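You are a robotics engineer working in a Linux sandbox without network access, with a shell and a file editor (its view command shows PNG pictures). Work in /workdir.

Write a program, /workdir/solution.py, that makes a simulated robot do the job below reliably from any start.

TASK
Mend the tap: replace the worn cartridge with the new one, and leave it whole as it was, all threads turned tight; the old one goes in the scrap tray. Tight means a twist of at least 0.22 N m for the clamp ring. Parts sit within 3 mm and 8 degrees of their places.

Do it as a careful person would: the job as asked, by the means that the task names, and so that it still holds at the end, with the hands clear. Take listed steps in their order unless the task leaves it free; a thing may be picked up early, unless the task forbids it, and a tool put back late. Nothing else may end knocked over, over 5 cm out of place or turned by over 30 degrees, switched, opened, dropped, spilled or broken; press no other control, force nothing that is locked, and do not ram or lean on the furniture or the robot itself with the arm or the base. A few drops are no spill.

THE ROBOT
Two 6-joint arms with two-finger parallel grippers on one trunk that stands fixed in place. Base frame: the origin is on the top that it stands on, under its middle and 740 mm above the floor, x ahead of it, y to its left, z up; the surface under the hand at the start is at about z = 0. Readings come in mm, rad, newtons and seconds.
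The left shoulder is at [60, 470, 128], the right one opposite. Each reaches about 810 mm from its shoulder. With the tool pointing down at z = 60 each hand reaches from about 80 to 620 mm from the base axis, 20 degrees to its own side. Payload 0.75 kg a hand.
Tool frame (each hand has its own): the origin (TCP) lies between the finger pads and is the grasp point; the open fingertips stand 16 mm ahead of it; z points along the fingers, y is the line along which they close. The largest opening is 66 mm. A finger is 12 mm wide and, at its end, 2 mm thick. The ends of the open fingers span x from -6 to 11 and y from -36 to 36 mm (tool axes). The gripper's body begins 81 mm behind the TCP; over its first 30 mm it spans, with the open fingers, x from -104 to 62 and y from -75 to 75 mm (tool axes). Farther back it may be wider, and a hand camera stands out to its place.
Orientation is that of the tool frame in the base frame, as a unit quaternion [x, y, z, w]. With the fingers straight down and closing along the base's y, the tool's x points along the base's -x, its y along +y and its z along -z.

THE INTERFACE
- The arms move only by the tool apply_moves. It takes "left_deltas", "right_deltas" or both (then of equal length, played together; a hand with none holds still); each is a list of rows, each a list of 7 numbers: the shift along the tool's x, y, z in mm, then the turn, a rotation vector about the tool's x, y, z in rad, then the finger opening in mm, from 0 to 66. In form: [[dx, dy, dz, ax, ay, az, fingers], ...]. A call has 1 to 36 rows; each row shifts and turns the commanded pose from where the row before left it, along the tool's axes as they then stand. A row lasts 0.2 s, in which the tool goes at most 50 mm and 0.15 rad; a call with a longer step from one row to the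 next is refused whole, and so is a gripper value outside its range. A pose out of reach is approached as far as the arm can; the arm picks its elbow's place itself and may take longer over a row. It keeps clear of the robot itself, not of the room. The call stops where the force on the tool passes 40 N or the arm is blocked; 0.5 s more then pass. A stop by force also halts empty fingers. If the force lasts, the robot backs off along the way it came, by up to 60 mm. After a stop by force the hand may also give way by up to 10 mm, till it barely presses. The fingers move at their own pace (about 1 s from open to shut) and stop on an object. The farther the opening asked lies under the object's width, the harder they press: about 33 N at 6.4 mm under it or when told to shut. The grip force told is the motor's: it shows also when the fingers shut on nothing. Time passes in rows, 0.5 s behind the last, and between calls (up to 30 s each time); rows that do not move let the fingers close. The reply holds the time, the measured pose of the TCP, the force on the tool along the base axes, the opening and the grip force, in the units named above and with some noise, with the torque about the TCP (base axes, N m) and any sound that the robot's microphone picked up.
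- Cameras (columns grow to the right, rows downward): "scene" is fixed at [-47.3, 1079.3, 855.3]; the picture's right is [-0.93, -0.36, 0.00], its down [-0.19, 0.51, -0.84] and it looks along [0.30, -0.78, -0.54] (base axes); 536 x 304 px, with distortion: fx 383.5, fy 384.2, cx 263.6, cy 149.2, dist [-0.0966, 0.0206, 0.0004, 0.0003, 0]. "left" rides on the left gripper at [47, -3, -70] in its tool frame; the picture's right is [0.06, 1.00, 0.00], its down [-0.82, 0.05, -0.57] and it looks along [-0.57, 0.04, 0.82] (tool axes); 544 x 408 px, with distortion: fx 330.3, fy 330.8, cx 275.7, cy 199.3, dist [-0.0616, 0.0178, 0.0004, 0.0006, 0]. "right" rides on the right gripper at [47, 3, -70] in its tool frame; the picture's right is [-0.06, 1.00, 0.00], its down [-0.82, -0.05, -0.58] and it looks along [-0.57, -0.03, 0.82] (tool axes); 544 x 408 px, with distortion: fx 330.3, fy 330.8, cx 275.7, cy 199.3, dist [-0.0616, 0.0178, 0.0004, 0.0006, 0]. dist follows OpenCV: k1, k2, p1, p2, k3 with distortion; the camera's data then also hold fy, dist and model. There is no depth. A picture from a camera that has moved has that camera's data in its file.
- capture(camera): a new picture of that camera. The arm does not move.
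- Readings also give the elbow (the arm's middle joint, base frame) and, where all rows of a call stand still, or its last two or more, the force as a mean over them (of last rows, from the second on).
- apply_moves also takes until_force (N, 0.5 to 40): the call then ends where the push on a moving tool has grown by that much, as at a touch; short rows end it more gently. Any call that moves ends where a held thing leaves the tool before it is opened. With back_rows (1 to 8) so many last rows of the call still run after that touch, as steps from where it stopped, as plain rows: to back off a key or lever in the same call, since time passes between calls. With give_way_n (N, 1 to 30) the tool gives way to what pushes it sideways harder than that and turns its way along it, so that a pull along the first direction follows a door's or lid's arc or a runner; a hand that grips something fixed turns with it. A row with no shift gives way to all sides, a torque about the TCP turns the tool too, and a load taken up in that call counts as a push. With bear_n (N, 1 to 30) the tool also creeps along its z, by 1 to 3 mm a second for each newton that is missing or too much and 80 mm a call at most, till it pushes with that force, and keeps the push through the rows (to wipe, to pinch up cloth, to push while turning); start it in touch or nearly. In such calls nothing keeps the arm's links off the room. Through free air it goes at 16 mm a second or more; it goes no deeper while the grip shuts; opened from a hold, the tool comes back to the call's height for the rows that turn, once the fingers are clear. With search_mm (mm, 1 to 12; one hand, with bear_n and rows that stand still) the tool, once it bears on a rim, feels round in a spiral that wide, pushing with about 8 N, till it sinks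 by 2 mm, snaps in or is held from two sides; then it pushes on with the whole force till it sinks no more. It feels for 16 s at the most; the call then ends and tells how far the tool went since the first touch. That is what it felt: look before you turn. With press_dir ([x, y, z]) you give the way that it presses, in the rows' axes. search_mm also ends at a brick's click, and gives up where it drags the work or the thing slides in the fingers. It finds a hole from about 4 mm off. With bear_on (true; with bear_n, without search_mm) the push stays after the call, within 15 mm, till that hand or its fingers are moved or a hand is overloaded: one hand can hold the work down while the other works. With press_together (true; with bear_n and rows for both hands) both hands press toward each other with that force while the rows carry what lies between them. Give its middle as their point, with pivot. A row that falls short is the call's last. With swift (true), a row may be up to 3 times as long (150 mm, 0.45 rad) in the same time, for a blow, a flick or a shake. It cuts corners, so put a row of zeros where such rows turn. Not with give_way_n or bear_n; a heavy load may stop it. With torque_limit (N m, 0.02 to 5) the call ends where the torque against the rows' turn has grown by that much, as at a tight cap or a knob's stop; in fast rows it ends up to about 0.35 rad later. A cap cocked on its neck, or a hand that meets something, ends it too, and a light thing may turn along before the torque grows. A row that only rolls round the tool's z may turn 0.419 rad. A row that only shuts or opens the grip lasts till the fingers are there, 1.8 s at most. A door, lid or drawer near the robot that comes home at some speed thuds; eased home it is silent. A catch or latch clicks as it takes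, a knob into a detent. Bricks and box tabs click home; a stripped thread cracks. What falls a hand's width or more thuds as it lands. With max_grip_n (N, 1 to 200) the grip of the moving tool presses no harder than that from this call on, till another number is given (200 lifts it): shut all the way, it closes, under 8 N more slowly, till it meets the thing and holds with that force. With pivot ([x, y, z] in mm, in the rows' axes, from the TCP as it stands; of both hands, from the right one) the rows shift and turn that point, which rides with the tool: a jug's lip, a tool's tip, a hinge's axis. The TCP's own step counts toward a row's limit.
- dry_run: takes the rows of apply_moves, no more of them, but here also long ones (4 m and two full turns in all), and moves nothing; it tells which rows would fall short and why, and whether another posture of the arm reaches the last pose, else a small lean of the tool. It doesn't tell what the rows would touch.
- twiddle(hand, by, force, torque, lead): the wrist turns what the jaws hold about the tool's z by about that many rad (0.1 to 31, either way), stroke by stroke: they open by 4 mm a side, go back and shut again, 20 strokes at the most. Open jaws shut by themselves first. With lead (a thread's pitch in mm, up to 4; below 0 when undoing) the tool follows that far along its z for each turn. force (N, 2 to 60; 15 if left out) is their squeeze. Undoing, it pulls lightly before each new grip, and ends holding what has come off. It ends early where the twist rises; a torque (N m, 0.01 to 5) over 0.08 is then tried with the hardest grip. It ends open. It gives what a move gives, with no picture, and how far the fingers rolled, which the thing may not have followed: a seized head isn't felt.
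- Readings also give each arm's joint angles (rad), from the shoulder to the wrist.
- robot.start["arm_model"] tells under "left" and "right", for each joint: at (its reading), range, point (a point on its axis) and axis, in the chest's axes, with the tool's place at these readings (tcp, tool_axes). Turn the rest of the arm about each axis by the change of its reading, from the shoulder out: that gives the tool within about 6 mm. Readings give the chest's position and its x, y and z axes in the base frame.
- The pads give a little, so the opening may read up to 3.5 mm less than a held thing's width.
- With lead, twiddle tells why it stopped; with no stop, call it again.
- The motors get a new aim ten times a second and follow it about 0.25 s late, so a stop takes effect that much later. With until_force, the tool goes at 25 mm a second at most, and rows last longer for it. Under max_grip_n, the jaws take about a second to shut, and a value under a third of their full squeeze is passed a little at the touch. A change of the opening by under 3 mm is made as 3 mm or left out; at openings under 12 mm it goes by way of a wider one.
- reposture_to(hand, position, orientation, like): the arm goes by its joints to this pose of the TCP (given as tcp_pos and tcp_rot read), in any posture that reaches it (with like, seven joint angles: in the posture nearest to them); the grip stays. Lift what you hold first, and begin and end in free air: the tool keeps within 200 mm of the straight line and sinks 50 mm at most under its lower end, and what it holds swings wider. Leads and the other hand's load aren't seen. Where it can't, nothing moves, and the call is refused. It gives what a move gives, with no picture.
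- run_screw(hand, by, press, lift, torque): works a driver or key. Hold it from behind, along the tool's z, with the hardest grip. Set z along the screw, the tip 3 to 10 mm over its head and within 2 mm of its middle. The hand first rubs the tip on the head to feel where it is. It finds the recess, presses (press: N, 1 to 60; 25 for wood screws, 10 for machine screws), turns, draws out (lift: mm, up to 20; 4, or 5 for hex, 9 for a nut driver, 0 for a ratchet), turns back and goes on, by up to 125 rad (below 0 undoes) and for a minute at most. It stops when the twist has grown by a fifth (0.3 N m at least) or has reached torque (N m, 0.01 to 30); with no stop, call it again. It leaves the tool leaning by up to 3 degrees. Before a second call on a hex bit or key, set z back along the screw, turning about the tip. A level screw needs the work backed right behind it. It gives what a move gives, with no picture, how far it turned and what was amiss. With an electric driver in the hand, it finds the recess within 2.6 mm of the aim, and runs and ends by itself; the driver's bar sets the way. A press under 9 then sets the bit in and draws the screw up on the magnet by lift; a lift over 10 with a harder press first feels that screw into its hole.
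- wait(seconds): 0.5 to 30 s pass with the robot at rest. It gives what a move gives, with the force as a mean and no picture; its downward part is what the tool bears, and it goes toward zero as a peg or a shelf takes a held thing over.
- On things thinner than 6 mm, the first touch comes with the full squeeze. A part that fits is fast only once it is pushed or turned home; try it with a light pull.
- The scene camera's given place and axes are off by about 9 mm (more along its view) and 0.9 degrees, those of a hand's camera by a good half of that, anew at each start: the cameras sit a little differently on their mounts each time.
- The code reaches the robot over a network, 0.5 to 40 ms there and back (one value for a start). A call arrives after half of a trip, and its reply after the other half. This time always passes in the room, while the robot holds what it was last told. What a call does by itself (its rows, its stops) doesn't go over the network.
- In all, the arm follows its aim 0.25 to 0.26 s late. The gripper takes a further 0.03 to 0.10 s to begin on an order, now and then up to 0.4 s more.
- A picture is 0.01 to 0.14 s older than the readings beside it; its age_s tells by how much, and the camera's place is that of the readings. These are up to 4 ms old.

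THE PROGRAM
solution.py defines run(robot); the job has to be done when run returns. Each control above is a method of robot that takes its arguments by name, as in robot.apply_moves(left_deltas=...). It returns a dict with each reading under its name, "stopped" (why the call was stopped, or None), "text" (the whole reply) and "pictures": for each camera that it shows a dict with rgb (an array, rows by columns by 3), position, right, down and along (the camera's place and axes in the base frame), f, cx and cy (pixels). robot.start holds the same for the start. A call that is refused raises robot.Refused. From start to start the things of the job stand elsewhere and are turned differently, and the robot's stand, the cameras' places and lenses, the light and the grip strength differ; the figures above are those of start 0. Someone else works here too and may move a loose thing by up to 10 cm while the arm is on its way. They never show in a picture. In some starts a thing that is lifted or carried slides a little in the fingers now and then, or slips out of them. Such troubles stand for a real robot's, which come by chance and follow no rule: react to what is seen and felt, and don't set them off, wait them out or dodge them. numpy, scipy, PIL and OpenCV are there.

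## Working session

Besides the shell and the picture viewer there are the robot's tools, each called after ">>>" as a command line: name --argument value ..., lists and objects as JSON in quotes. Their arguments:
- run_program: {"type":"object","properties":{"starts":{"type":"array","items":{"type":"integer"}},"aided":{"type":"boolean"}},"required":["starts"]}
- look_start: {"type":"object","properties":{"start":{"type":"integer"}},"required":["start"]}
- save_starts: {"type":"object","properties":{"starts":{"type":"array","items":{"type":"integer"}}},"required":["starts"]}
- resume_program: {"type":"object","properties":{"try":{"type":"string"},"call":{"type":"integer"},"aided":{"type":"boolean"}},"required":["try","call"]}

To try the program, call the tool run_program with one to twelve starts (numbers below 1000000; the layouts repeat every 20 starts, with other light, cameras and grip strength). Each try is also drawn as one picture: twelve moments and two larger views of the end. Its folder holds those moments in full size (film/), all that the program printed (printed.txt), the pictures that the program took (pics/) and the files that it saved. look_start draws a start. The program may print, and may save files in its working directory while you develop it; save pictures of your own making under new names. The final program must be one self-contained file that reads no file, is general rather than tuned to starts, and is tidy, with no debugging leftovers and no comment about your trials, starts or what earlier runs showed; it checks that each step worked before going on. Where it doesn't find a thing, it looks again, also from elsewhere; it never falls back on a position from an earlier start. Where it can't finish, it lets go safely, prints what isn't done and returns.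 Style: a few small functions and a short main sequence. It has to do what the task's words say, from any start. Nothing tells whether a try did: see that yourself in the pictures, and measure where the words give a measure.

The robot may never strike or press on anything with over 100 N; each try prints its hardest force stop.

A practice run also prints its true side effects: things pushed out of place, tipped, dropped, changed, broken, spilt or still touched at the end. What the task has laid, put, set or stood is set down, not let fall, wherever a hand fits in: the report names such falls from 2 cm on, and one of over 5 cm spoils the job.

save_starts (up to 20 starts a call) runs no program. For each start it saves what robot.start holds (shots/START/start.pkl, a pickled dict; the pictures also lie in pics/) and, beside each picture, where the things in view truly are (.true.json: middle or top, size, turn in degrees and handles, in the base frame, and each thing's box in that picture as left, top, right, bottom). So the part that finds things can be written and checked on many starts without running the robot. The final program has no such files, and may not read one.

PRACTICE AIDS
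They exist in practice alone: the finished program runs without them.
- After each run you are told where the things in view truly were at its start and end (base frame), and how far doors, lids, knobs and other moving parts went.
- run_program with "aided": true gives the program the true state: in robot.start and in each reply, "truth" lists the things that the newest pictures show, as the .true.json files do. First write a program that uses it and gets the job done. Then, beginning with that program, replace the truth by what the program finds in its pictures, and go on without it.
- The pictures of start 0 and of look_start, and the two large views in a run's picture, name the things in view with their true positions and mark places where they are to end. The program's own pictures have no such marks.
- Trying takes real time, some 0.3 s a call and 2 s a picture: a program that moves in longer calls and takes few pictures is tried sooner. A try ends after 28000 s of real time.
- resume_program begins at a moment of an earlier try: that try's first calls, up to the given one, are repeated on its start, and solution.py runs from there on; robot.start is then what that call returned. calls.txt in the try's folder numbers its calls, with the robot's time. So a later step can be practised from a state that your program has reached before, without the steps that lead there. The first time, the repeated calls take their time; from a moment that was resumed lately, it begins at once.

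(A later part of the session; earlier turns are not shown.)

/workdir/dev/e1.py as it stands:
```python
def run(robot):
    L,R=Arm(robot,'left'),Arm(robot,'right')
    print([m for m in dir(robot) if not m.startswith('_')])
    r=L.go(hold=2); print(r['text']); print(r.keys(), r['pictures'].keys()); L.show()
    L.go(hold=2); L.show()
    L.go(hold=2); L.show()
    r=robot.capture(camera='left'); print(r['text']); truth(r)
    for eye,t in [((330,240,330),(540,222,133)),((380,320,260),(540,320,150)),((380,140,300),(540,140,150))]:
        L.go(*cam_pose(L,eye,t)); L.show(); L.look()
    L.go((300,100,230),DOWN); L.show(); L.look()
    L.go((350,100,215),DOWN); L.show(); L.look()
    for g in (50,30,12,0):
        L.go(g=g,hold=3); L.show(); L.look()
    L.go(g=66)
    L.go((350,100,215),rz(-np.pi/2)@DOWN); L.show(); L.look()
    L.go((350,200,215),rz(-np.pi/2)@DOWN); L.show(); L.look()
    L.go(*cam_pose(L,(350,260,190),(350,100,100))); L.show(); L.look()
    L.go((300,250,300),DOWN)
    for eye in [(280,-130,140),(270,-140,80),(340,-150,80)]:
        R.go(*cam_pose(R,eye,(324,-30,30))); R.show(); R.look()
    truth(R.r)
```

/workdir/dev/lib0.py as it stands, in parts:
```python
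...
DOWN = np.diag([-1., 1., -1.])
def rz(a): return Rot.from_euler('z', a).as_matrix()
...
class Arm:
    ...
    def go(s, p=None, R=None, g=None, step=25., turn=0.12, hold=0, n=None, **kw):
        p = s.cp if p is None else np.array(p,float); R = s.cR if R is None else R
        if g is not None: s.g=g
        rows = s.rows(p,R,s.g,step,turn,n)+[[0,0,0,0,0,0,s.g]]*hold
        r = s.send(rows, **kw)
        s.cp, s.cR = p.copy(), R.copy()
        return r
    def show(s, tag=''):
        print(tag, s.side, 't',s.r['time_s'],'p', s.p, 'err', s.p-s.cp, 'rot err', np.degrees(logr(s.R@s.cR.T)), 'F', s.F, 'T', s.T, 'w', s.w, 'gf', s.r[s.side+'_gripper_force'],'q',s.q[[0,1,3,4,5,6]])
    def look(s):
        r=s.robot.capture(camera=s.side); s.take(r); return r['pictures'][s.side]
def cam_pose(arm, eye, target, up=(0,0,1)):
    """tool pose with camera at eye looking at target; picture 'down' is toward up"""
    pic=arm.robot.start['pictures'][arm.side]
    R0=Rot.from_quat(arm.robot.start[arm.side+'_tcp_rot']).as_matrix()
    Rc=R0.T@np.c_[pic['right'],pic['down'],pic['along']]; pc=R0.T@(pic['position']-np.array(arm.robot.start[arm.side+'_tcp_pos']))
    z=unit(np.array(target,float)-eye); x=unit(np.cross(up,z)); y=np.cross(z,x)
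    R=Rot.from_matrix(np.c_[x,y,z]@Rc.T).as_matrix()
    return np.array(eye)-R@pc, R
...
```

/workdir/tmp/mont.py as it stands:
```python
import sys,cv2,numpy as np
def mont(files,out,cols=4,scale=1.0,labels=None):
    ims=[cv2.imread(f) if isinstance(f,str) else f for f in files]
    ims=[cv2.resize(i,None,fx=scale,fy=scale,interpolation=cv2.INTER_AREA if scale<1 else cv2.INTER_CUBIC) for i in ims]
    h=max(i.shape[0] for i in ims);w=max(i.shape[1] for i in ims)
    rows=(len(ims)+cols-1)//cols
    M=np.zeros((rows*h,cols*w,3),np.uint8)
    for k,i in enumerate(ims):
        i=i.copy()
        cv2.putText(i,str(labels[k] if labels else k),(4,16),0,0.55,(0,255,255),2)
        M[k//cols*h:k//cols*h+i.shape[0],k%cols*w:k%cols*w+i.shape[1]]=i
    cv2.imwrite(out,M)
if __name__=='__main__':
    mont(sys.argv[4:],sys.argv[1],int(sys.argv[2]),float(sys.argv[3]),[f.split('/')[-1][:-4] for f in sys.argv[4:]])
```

>>> run_program --starts '[0]' --aided true

```text
start 0: the program crashed; ended at 5 s after 6 calls; force stops 0; side effects: none; picture: runs/002_start0/film.png
truly, at the start (base frame, mm): new cartridge middle [324.0, -30.0, 33.0], turned 45.0 degrees; tap lever middle [320.0, 100.0, 157.0], turned -90.0 degrees; chrome shroud middle [350.0, 100.0, 115.0], turned -90.0 degrees; scrap tray middle [197.0, -61.0, 13.0], turned -176.0 degrees; leaflet middle [562.0, 222.0, 133.0], turned -95.0 degrees
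truly, at the end (base frame, mm): new cartridge middle [324.0, -30.0, 33.0], turned 45.0 degrees; tap lever middle [320.0, 100.0, 157.0], turned -90.0 degrees; chrome shroud middle [350.0, 100.0, 115.0], turned -90.0 degrees; leaflet middle [562.0, 222.0, 133.0], turned -95.0 degrees
.0], [0.0, 1.0, 0.0], [0.0, 0.0, 1.0]]
dict_keys(['stopped', 'text', 'time_s', 'left_tcp_pos', 'left_tcp_rot', 'left_contact_force', 'left_mean force', 'left_ft_torque', 'left_width', 'left_gripper_force', 'left_joint angles', 'left_elbow', 'right_tcp_pos', 'right_tcp_rot', 'right_contact_force', 'right_mean force', 'right_ft_torque', 'right_width', 'right_gripper_force', 'right_joint angles', 'right_elbow', "left joints allow a turn about the tool's z of", 'chest position', 'chest axes', 'truth', 'pictures']) dict_keys([])
 left t 1.1 p [255.4 135.8 307.7] err [-0.1 -0.1  0. ] rot err [0.   0.11 0.  ] F [ 0.  -0.1  1.4] T [ 0.04 -0.07  0.01] w 65.9 gf 0.0 q [1.04 0.15 1.1  0.   1.9  1.04]
 left t 2.3 p [255.4 135.8 307.7] err [-0.1 -0.1  0. ] rot err [0.   0.11 0.  ] F [-0.4  0.4  0.8] T [ 0.06 -0.1   0.02] w 65.9 gf 0.1 q [1.04 0.15 1.1  0.   1.9  1.04]
 left t 3.4 p [255.4 135.8 307.7] err [-0.1 -0.1  0. ] rot err [0.   0.11 0.  ] F [-0.1  0.7  1.2] T [ 0.03 -0.1   0.05] w 65.9 gf 0.1 q [1.04 0.15 1.1  0.   1.9  1.04]
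taken
   T {'name': 'new cartridge', 'centre': [324.0, -30.0, 33.0], 'size': [30.0, 33.0, 66.0], 'yaw': 45.0, 'tilt': 0, 'foot_top_z': [0.0, 67.0]}
   T {'name': 'tap lever', 'centre': [320.0, 100.0, 157.0], 'size': [44.0, 104.0, 36.0], 'yaw': -90.0, 'tilt': 2, 'foot_top_z': [137.0, 177.0]}
   T {'name': 'chrome shroud', 'centre': [350.0, 100.0, 115.0], 'size': [49.0, 49.0, 46.0], 'yaw': -90.0, 'tilt': 0, 'foot_top_z': [92.0, 138.0]}
   T {'name': 'scrap tray', 'centre': [197.0, -61.0, 13.0], 'size': [120.0, 90.0, 25.0], 'yaw': -176.0, 'tilt': 0, 'foot_top_z': [0.0, 25.0]}
 left t 5.5 p [389.7 233.8 267.1] err [-1.47 -1.19 -4.43] rot err [-0.01  1.1   0.44] F [ 7.5 -6.7  4.7] T [0.09 0.23 0.  ] w 65.9 gf 0.1 q [ 0.67  0.06  1.38 -0.1   1.54  0.53]
Traceback (most recent call last):
  File "solution.py", line 63, in run
    L.go(*cam_pose(L,eye,t)); L.show(); L.look()
                                        ~~~~~~^^
  File "solution.py", line 43, in look
    r=s.robot.capture(camera=s.side); s.take(r); return r['pictures'][s.side]
                                      ~~~~~~^^^
  File "solution.py", line 17, in take
    s.p = np.array(r[s.side+'_tcp_pos'], float)
                   ~^^^^^^^^^^^^^^^^^^^
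KeyError: 'left_tcp_pos'
```

```bash
cd /workdir; sed -i 's/r=s.robot.capture(camera=s.side); s.take(r); return/r=s.robot.capture(camera=s.side); s.cap=r; return/' dev/lib0.py; cat dev/lib0.py dev/e1.py > solution.py; cat runs/002_start0/printed.txt | head -30; ls -R runs/002_start0
```

```text
['Refused', 'start']
time_s: 1.1
left_tcp_pos: [255.4, 135.8, 307.7]
left_tcp_rot: [0.002, 1.0, 0.007, -0.004]
left_contact_force: [0.0, -0.1, 1.4]
left_mean force: [-0.31, 0.05, 0.05]
left_ft_torque: [0.04, -0.07, 0.01]
left_width: 65.9
left_gripper_force: 0.0
left_joint angles: [1.042, 0.155, 0.0, 1.103, 0.0, 1.901, 1.038]
left_elbow: [113.1, 378.9, 415.2]
right_tcp_pos: [300.3, -470.6, 324.5]
right_tcp_rot: [0.002, 1.0, -0.002, -0.007]
right_contact_force: [-2.2, 0.0, -2.7]
right_mean force: [-1.91, 0.31, -2.32]
right_ft_torque: [-0.11, -0.22, -0.04]
right_width: 65.9
right_gripper_force: 0.1
right_joint angles: [0.0, -0.333, 0.0, 1.588, -0.003, 1.902, 0.002]
right_elbow: [17.9, -470.0, 431.0]
left joints allow a turn about the tool's z of: [4.014, -1.92]
chest position: [-0.0, 0.0, 127.9]
chest axes: [[1.0, 0.0, 0.0], [0.0, 1.0, 0.0], [0.0, 0.0, 1.0]]
dict_keys(['stopped', 'text', 'time_s', 'left_tcp_pos', 'left_tcp_rot', 'left_contact_force', 'left_mean force', 'left_ft_torque', 'left_width', 'left_gripper_force', 'left_joint angles', 'left_elbow', 'right_tcp_pos', 'right_tcp_rot', 'right_contact_force', 'right_mean force', 'right_ft_torque', 'right_width', 'right_gripper_force', 'right_joint angles', 'right_elbow', "left joints allow a turn about the tool's z of", 'chest position', 'chest axes', 'truth', 'pictures']) dict_keys([])
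 left t 1.1 p [255.4 135.8 307.7] err [-0.1 -0.1  0. ] rot err [0.   0.11 0.  ] F [ 0.  -0.1  1.4] T [ 0.04 -0.07  0.01] w 65.9 gf 0.0 q [1.04 0.15 1.1  0.   1.9  1.04]
 left t 2.3 p [255.4 135.8 307.7] err [-0.1 -0.1  0. ] rot err [0.   0.11 0.  ] F [-0.4  0.4  0.8] T [ 0.06 -0.1   0.02] w 65.9 gf 0.1 q [1.04 0.15 1.1  0.   1.9  1.04]
 left t 3.4 p [255.4 135.8 307.7] err [-0.1 -0.1  0. ] rot err [0.   0.11 0.  ] F [-0.1  0.7  1.2] T [ 0.03 -0.1   0.05] w 65.9 gf 0.1 q [1.04 0.15 1.1  0.   1.9  1.04]
taken
   T {'name': 'new cartridge', 'centre': [324.0, -30.0, 33.0], 'size': [30.0, 33.0, 66.0], 'yaw': 45.0, 'tilt': 0, 'foot_top_z': [0.0, 67.0]}
   T {'name': 'tap lever', 'centre': [320.0, 100.0, 157.0], 'size': [44.0, 104.0, 36.0], 'yaw': -90.0, 'tilt': 2, 'foot_top_z': [137.0, 177.0]}
runs/002_start0:
calls.txt
film
film.png
pics
printed.txt
solution.py

runs/002_start0/film:
00_0s.png
01_0s.png
02_0s.png
03_5s.png
04_5s.png
05_5s.png
06_5s.png
07_5s.png
08_5s.png
09_5s.png
10_5s.png
11_5s.png

runs/002_start0/pics:
000_left.json
000_left.png
000_right.json
000_right.png
000_scene.json
000_scene.png
004_left.json
004_left.png
007_left.json
007_left.png
```

>>> run_program --starts '[0]' --aided true

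```text
start 0: the program ran to its end; ended at 36 s after 36 calls; force stops 0; side effects: none; picture: runs/003_start0/film.png
truly, at the start (base frame, mm): new cartridge middle [324.0, -30.0, 33.0], turned 45.0 degrees; tap lever middle [320.0, 100.0, 157.0], turned -90.0 degrees; chrome shroud middle [350.0, 100.0, 115.0], turned -90.0 degrees; scrap tray middle [197.0, -61.0, 13.0], turned -176.0 degrees; leaflet middle [562.0, 222.0, 133.0], turned -95.0 degrees
truly, at the end (base frame, mm): new cartridge middle [324.0, -30.0, 33.0], turned 45.0 degrees; tap lever middle [320.0, 100.0, 157.0], turned -90.0 degrees; chrome shroud middle [350.0, 100.0, 115.0], turned -90.0 degrees; scrap tray middle [197.0, -61.0, 13.0], turned -176.0 degrees; leaflet middle [562.0, 222.0, 133.0], turned -95.0 degrees
349.2 101.  214.6] err [-0.8  1.  -0.4] rot err [0.23 0.11 0.  ] F [-9.7 12.  -5.9] T [-0.09 -0.21 -0.01] w 65.9 gf 0.1 q [ 0.91  0.4   1.06 -0.    1.69  0.91]
 left t 13.5 p [348.5 100.3 214.4] err [-1.5  0.3 -0.6] rot err [0.23 0.34 0.  ] F [-4.9  6.4 -2.5] T [ 0.   -0.17  0.02] w 50.0 gf 0.0 q [0.91 0.4  1.06 0.   1.69 0.91]
 left t 15.2 p [348.2 100.2 214.4] err [-1.8  0.2 -0.6] rot err [0.23 0.34 0.  ] F [-7.6  9.6 -4.3] T [-0.15 -0.29  0.05] w 30.0 gf 0.0 q [0.91 0.4  1.06 0.   1.69 0.91]
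 left t 16.8 p [348.3 100.3 214.4] err [-1.7  0.3 -0.6] rot err [0.23 0.34 0.  ] F [-3.4  5.4 -2. ] T [-0.08  0.09  0.  ] w 12.0 gf 0.1 q [0.91 0.4  1.06 0.   1.69 0.91]
 left t 18.3 p [348.5 100.4 214.4] err [-1.5  0.4 -0.6] rot err [0.23 0.34 0.  ] F [-4.6  4.5 -1. ] T [-0.04  0.1  -0.01] w 0.0 gf 25.5 q [0.91 0.4  1.06 0.   1.69 0.91]
 left t 23.2 p [349.3  99.5 214.4] err [-0.7 -0.5 -0.6] rot err [-0.16  0.16  0.4 ] F [-1.2  2.2 -1.1] T [-0.16  0.04 -0.01] w 65.9 gf 0.1 q [ 0.91  0.4   1.06  0.01  1.68 -0.66]
 left t 24.6 p [351.3 198.6 210.3] err [ 1.3 -1.4 -4.7] rot err [0.41 0.89 0.16] F [10.3 -8.7  3.9] T [ 0.21  0.1  -0.01] w 65.9 gf 0.0 q [ 0.75  0.14  1.45  0.01  1.56 -0.82]
 left t 25.9 p [350.8 186.6 142.7] err [ 0.57  0.08 -5.04] rot err [ 0.87  0.72 -0.39] F [ 9.2 -6.4  0.6] T [ 0.15  0.08 -0.12] w 65.9 gf 0.0 q [ 0.6   0.04  1.87  0.43  1.03 -1.23]
 right t 33.6 p [303.4 -81.2  75.3] err [-0.6  -5.31 -3.01] rot err [-1.21 -0.1   0.02] F [-4.9 -7.9 -0.5] T [-0.3   0.05  0.05] w 65.9 gf 0.0 q [ 1.01  0.33  1.65  0.01  1.01 -0.22]
 right t 34.9 p [305.8 -71.9  36.6] err [ 1.01 -2.37 -9.74] rot err [-1.73  0.14  0.3 ] F [ 5.9  9.  -4.5] T [-0.08  0.06  0.05] w 65.9 gf 0.1 q [ 1.    0.27  2.01  0.16  0.33 -0.32]
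 right t 36.5 p [329.7 -76.3  44. ] err [-0.11 -4.08 -2.  ] rot err [-0.72 -0.18  0.02] F [-6.8 -6.9  1.2] T [ 0.   -0.21 -0.05] w 65.9 gf 0.1 q [ 0.8   0.36  1.83  0.69  0.71 -1.44]
   T {'name': 'new cartridge', 'centre': [324.0, -30.0, 33.0], 'size': [30.0, 33.0, 66.0], 'yaw': 45.0, 'tilt': 0, 'foot_top_z': [0.0, 67.0]}
   T {'name': 'tap lever', 'centre': [320.0, 100.0, 157.0], 'size': [44.0, 104.0, 36.0], 'yaw': -90.0, 'tilt': 2, 'foot_top_z': [137.0, 177.0]}
   T {'name': 'chrome shroud', 'centre': [350.0, 100.0, 115.0], 'size': [49.0, 49.0, 46.0], 'yaw': -90.0, 'tilt': 0, 'foot_top_z': [92.0, 138.0]}
   T {'name': 'scrap tray', 'centre': [197.0, -61.0, 13.0], 'size': [120.0, 90.0, 25.0], 'yaw': -176.0, 'tilt': 0, 'foot_top_z': [0.0, 25.0]}
```

```bash
cd /workdir; ls runs/003_start0/pics/*.png | tr '\n' ' '; python3 tmp/mont.py tmp/a.png 3 1.1 $(ls runs/003_start0/pics/*.png | grep -v 000_ | tail -15)
```

```text
runs/003_start0/pics/000_left.png runs/003_start0/pics/000_right.png runs/003_start0/pics/000_scene.png runs/003_start0/pics/004_left.png runs/003_start0/pics/007_left.png runs/003_start0/pics/009_left.png runs/003_start0/pics/011_left.png runs/003_start0/pics/014_left.png runs/003_start0/pics/016_left.png runs/003_start0/pics/018_left.png runs/003_start0/pics/020_left.png runs/003_start0/pics/023_left.png runs/003_start0/pics/025_left.png runs/003_start0/pics/029_left.png runs/003_start0/pics/031_left.png runs/003_start0/pics/033_left.png runs/003_start0/pics/037_right.png runs/003_start0/pics/040_right.png runs/003_start0/pics/042_right.png 
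```

View /workdir/tmp/a.png

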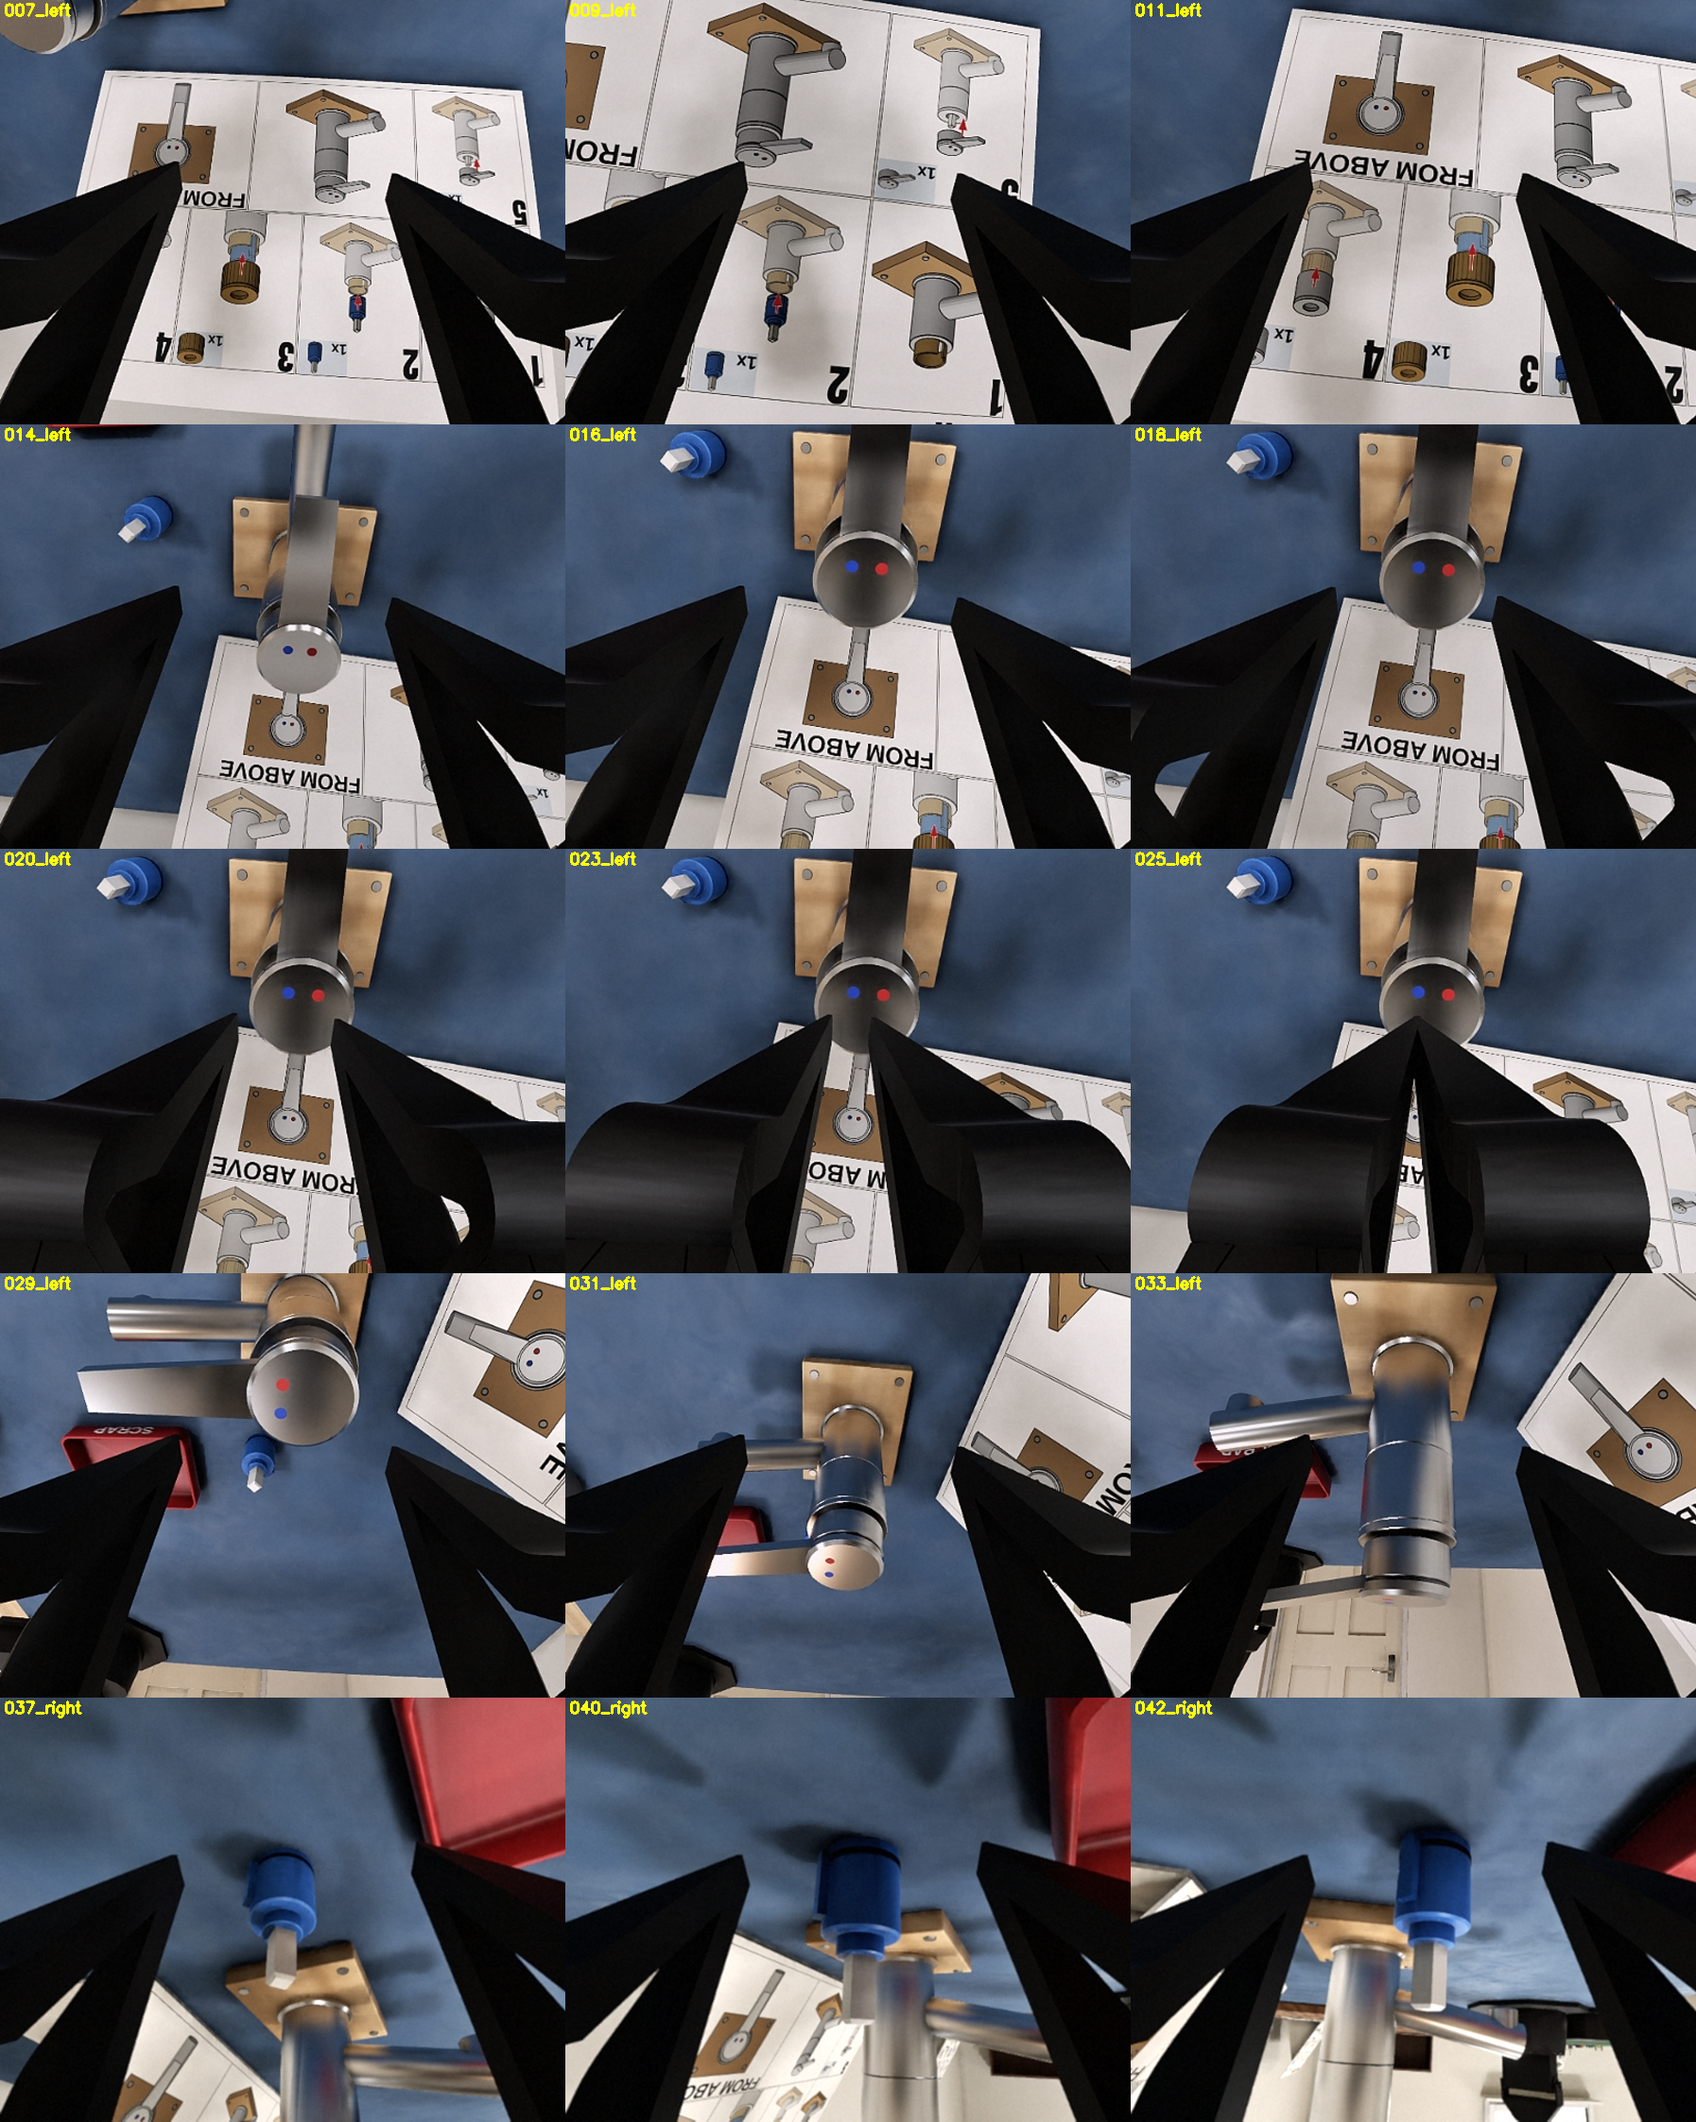

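```bash
cd /workdir; python3 -c "
import sys;sys.path.insert(0,'tmp')
from mont import *
d='runs/003_start0/pics/'
def c(f,x,y,w,h): return cv2.imread(d+f+'.png')[y:y+h,x:x+w][::-1,::-1]
mont([c('009_left',130,180,150,200),c('009_left',280,190,150,200),c('009_left',300,10,150,200),c('011_left',250,170,150,200),c('011_left',110,150,150,200),c('040_right',210,115,150,200),c('042_right',220,110,150,200),c('037_right',200,110,150,200)],'tmp/a.png',4,2.6)
"
```

```text
(no output)
```

View /workdir/tmp/a.png

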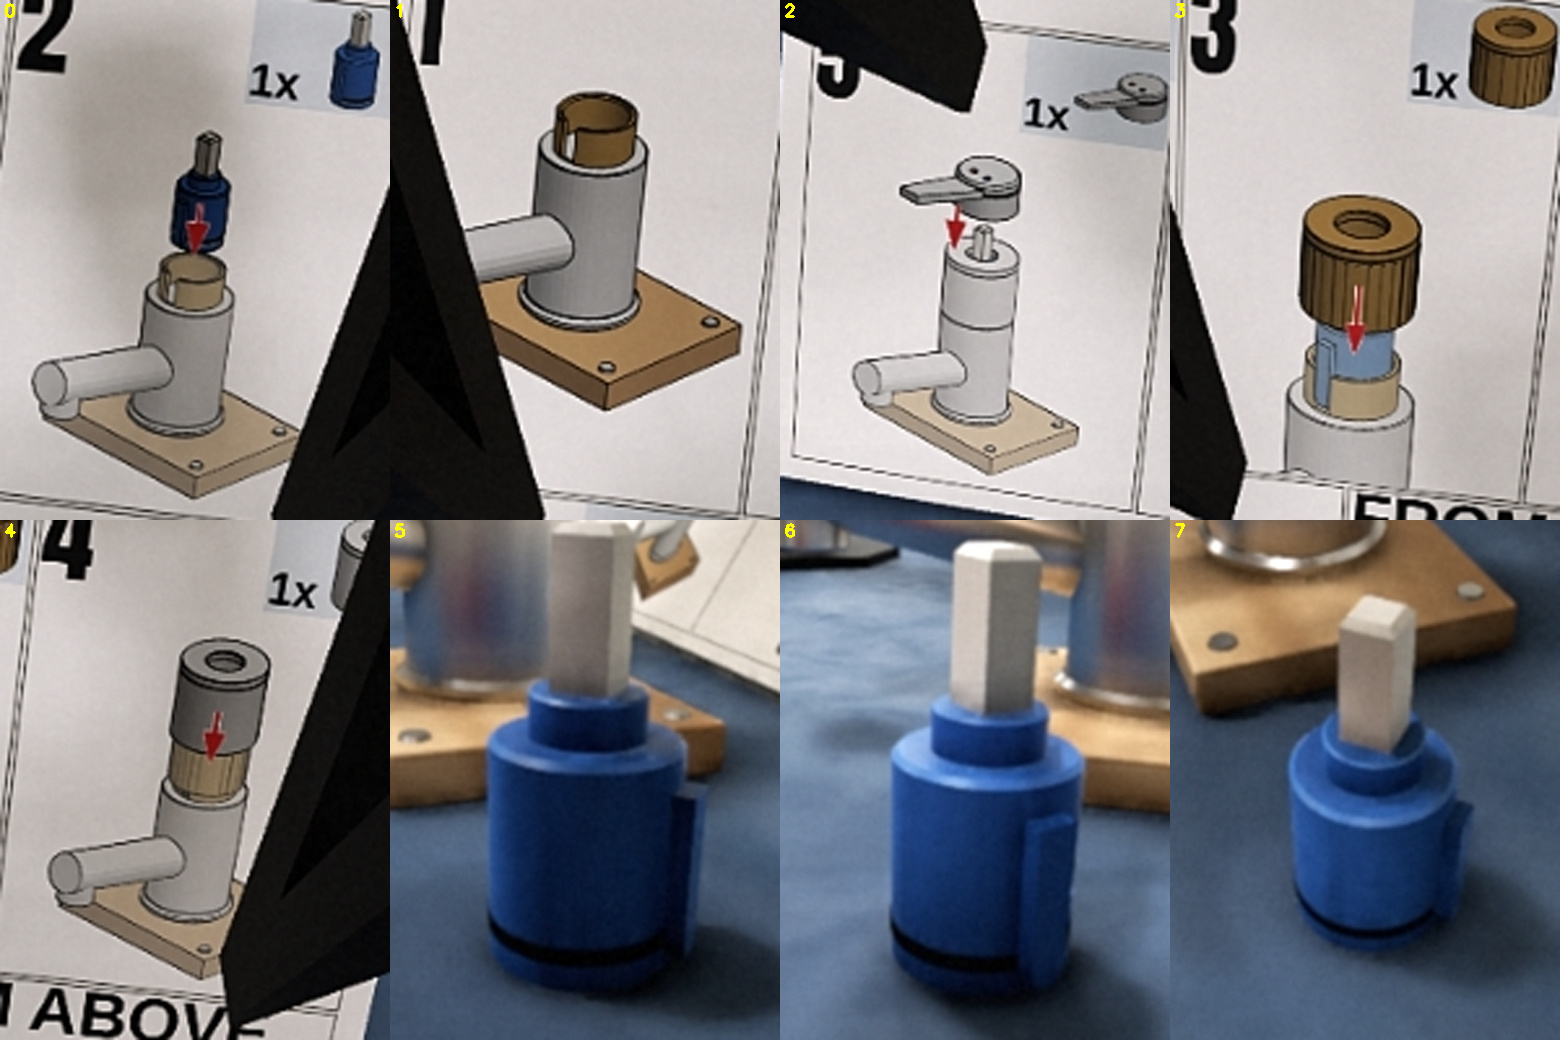

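```bash
cd /workdir; cat runs/003_start0/pics/016_left.json; echo; cat runs/003_start0/calls.txt | head -20 | cut -c1-150; python3 -c "
import sys;sys.path.insert(0,'tmp')
from mont import *
d='runs/003_start0/pics/'
def c(f,x,y,w,h): return cv2.imread(d+f+'.png')[y:y+h,x:x+w]
g=lambda i:(255*(i/255.)**0.5).astype(np.uint8)
mont([c('016_left',200,0,200,150),c('031_left',180,70,200,150),g(c('020_left',180,130,200,150)),g(c('023_left',180,130,200,150))],'tmp/a.png',2,3.6)
"
```

```text
{"position": [300.9, 97.6, 284.4], "right": [-0.06, 0.9982, 0.0049], "down": [0.817, 0.0463, 0.5749], "along": [0.5735, 0.0384, -0.8182], "f": 330.3, "cx": 275.7, "cy": 199.3, "fy": 330.8, "dist": [-0.0616, 0.0178, 0.0004, 0.0006, 0], "model": "radial", "age_s": 0.043}
1 1.1 s apply_moves
2 2.3 s apply_moves
3 3.4 s apply_moves
4 3.4 s capture
5 5.3 s apply_moves
6 5.3 s capture
7 6.9 s apply_moves
8 6.9 s capture
9 9.0 s apply_moves
10 9.1 s capture
11 10.8 s apply_moves
12 10.8 s capture
13 11.9 s apply_moves
14 11.9 s capture
15 13.5 s apply_moves
16 13.5 s capture
17 15.2 s apply_moves
18 15.2 s capture
19 16.8 s apply_moves
20 16.8 s capture
```

View /workdir/tmp/a.png

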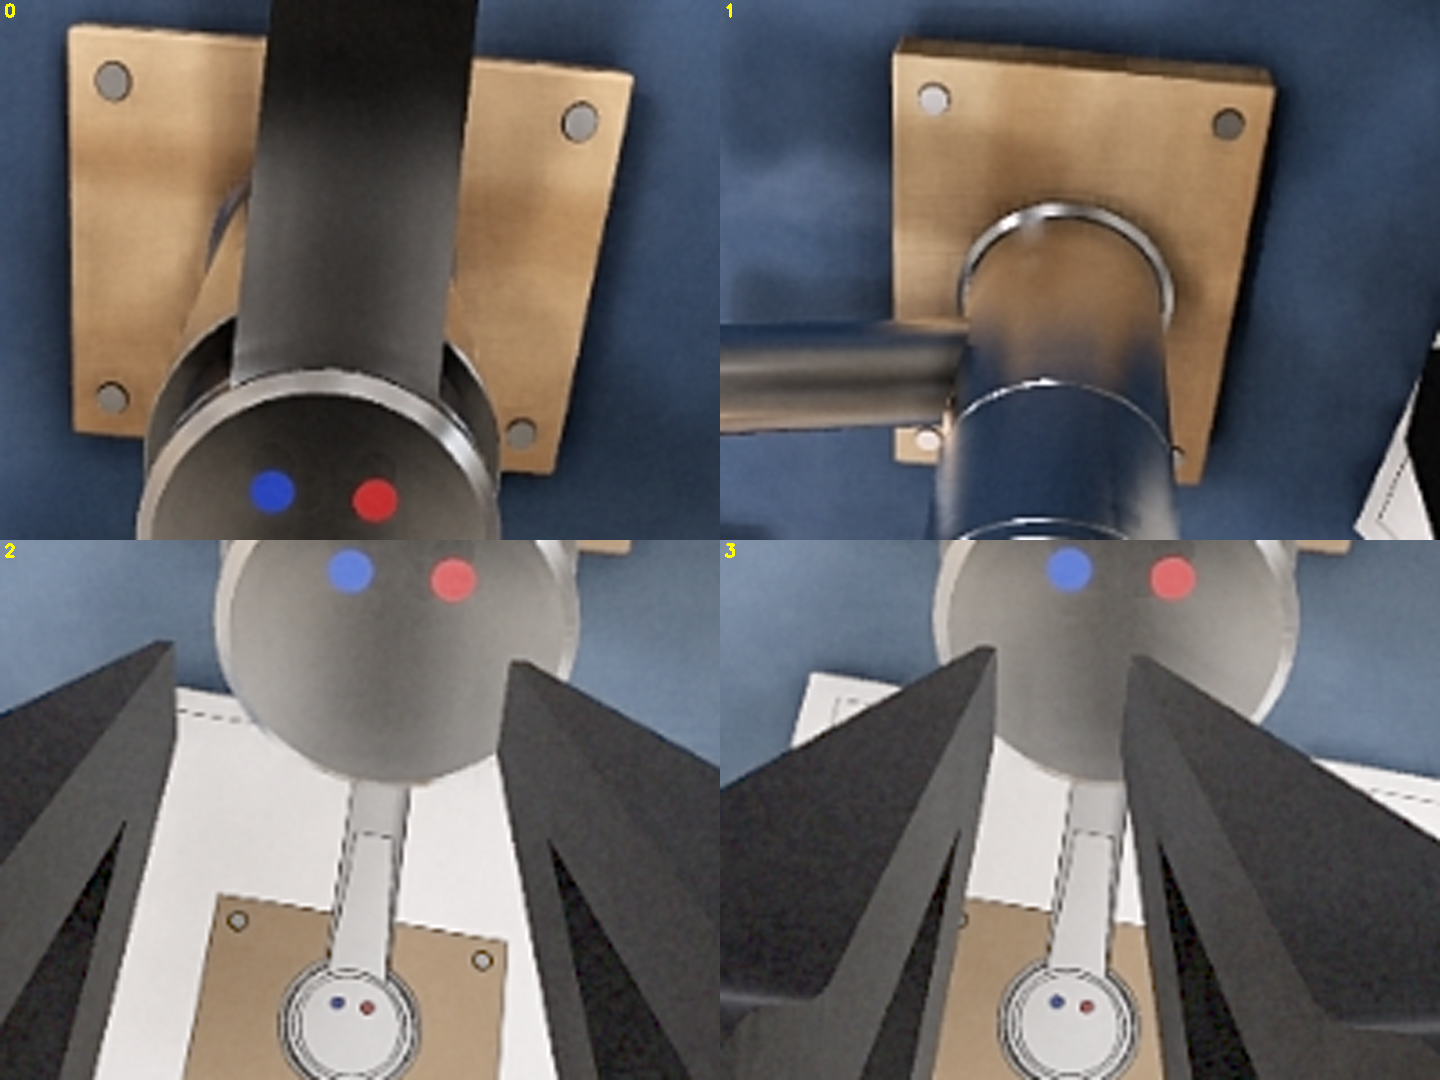

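```bash
cd /workdir; cat > dev/rec.py <<'E'

# ---- dev recorder ----
import pickle as _pk
class _Rec:
    def __init__(s, robot):
        s._r=robot; s.Refused=robot.Refused; s.start=robot.start; s.log=[('start',{},s._slim(robot.start))]; s.truth=None
    def _slim(s,r):
        r=dict(r); r['pictures']={c:{k:v for k,v in p.items() if k!='rgb'} for c,p in r.get('pictures',{}).items()}; return r
    def __getattr__(s,name):
        def f(**kw):
            r=getattr(s._r,name)(**kw); s.log.append((name,kw,s._slim(r)))
            if name=='capture' and 'truth' in r: s.truth=r['truth']
            return r
        return f
_run=run
import builtins as _b
def run(robot):
    global print
    rec=_Rec(robot)
    print=lambda *a,**k:_b.print('[%d]'%(len(rec.log)-1),*a,**k)
    try: _run(rec)
    finally: _pk.dump(rec.log,open('log.pkl','wb'))
E
cat > dev/e2.py <<'E'
def run(robot):
    L,R=Arm(robot,'left'),Arm(robot,'right')
    tap=np.array([t for t in robot.start['truth'] if t['name']=='chrome shroud'][0]['centre'])*[1,1,0]
    rng=np.random.default_rng(1)
    R.go((250,-300,320),DOWN)
    for k,(dx,dy,z,a) in enumerate([(-80,0,320,0),(-40,0,240,0),(0,0,220,0),(0,-10,220,0),(0,0,220,0),(0,0,240,0),(0,0,220,0),(-10,0,220,0),(0,0,220,0),(0,0,220,30),(0,0,220,0),(0,0,220,-45),(0,0,220,-90),(0,0,220,-135),(0,0,220,-90),(0,60,240,-90),(-60,60,240,-45),(-80,-50,240,20),(-120,100,150,-30),(-30,150,100,-70)]):
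        L.go(tap+(dx,dy,z),rz(np.radians(a))@DOWN,hold=2); L.show(); L.look()
    L.go((200,300,300),DOWN)
    for eye in [(-100,-200,250),(-60,-170,200),(-40,-150,160),(0,-150,160)]:
        R.go(*cam_pose(R,tap+eye,tap+(0,0,70)),hold=2); R.show(); R.look()
E
cat dev/lib0.py dev/e2.py dev/rec.py > solution.py
```

```text
(no output)
```

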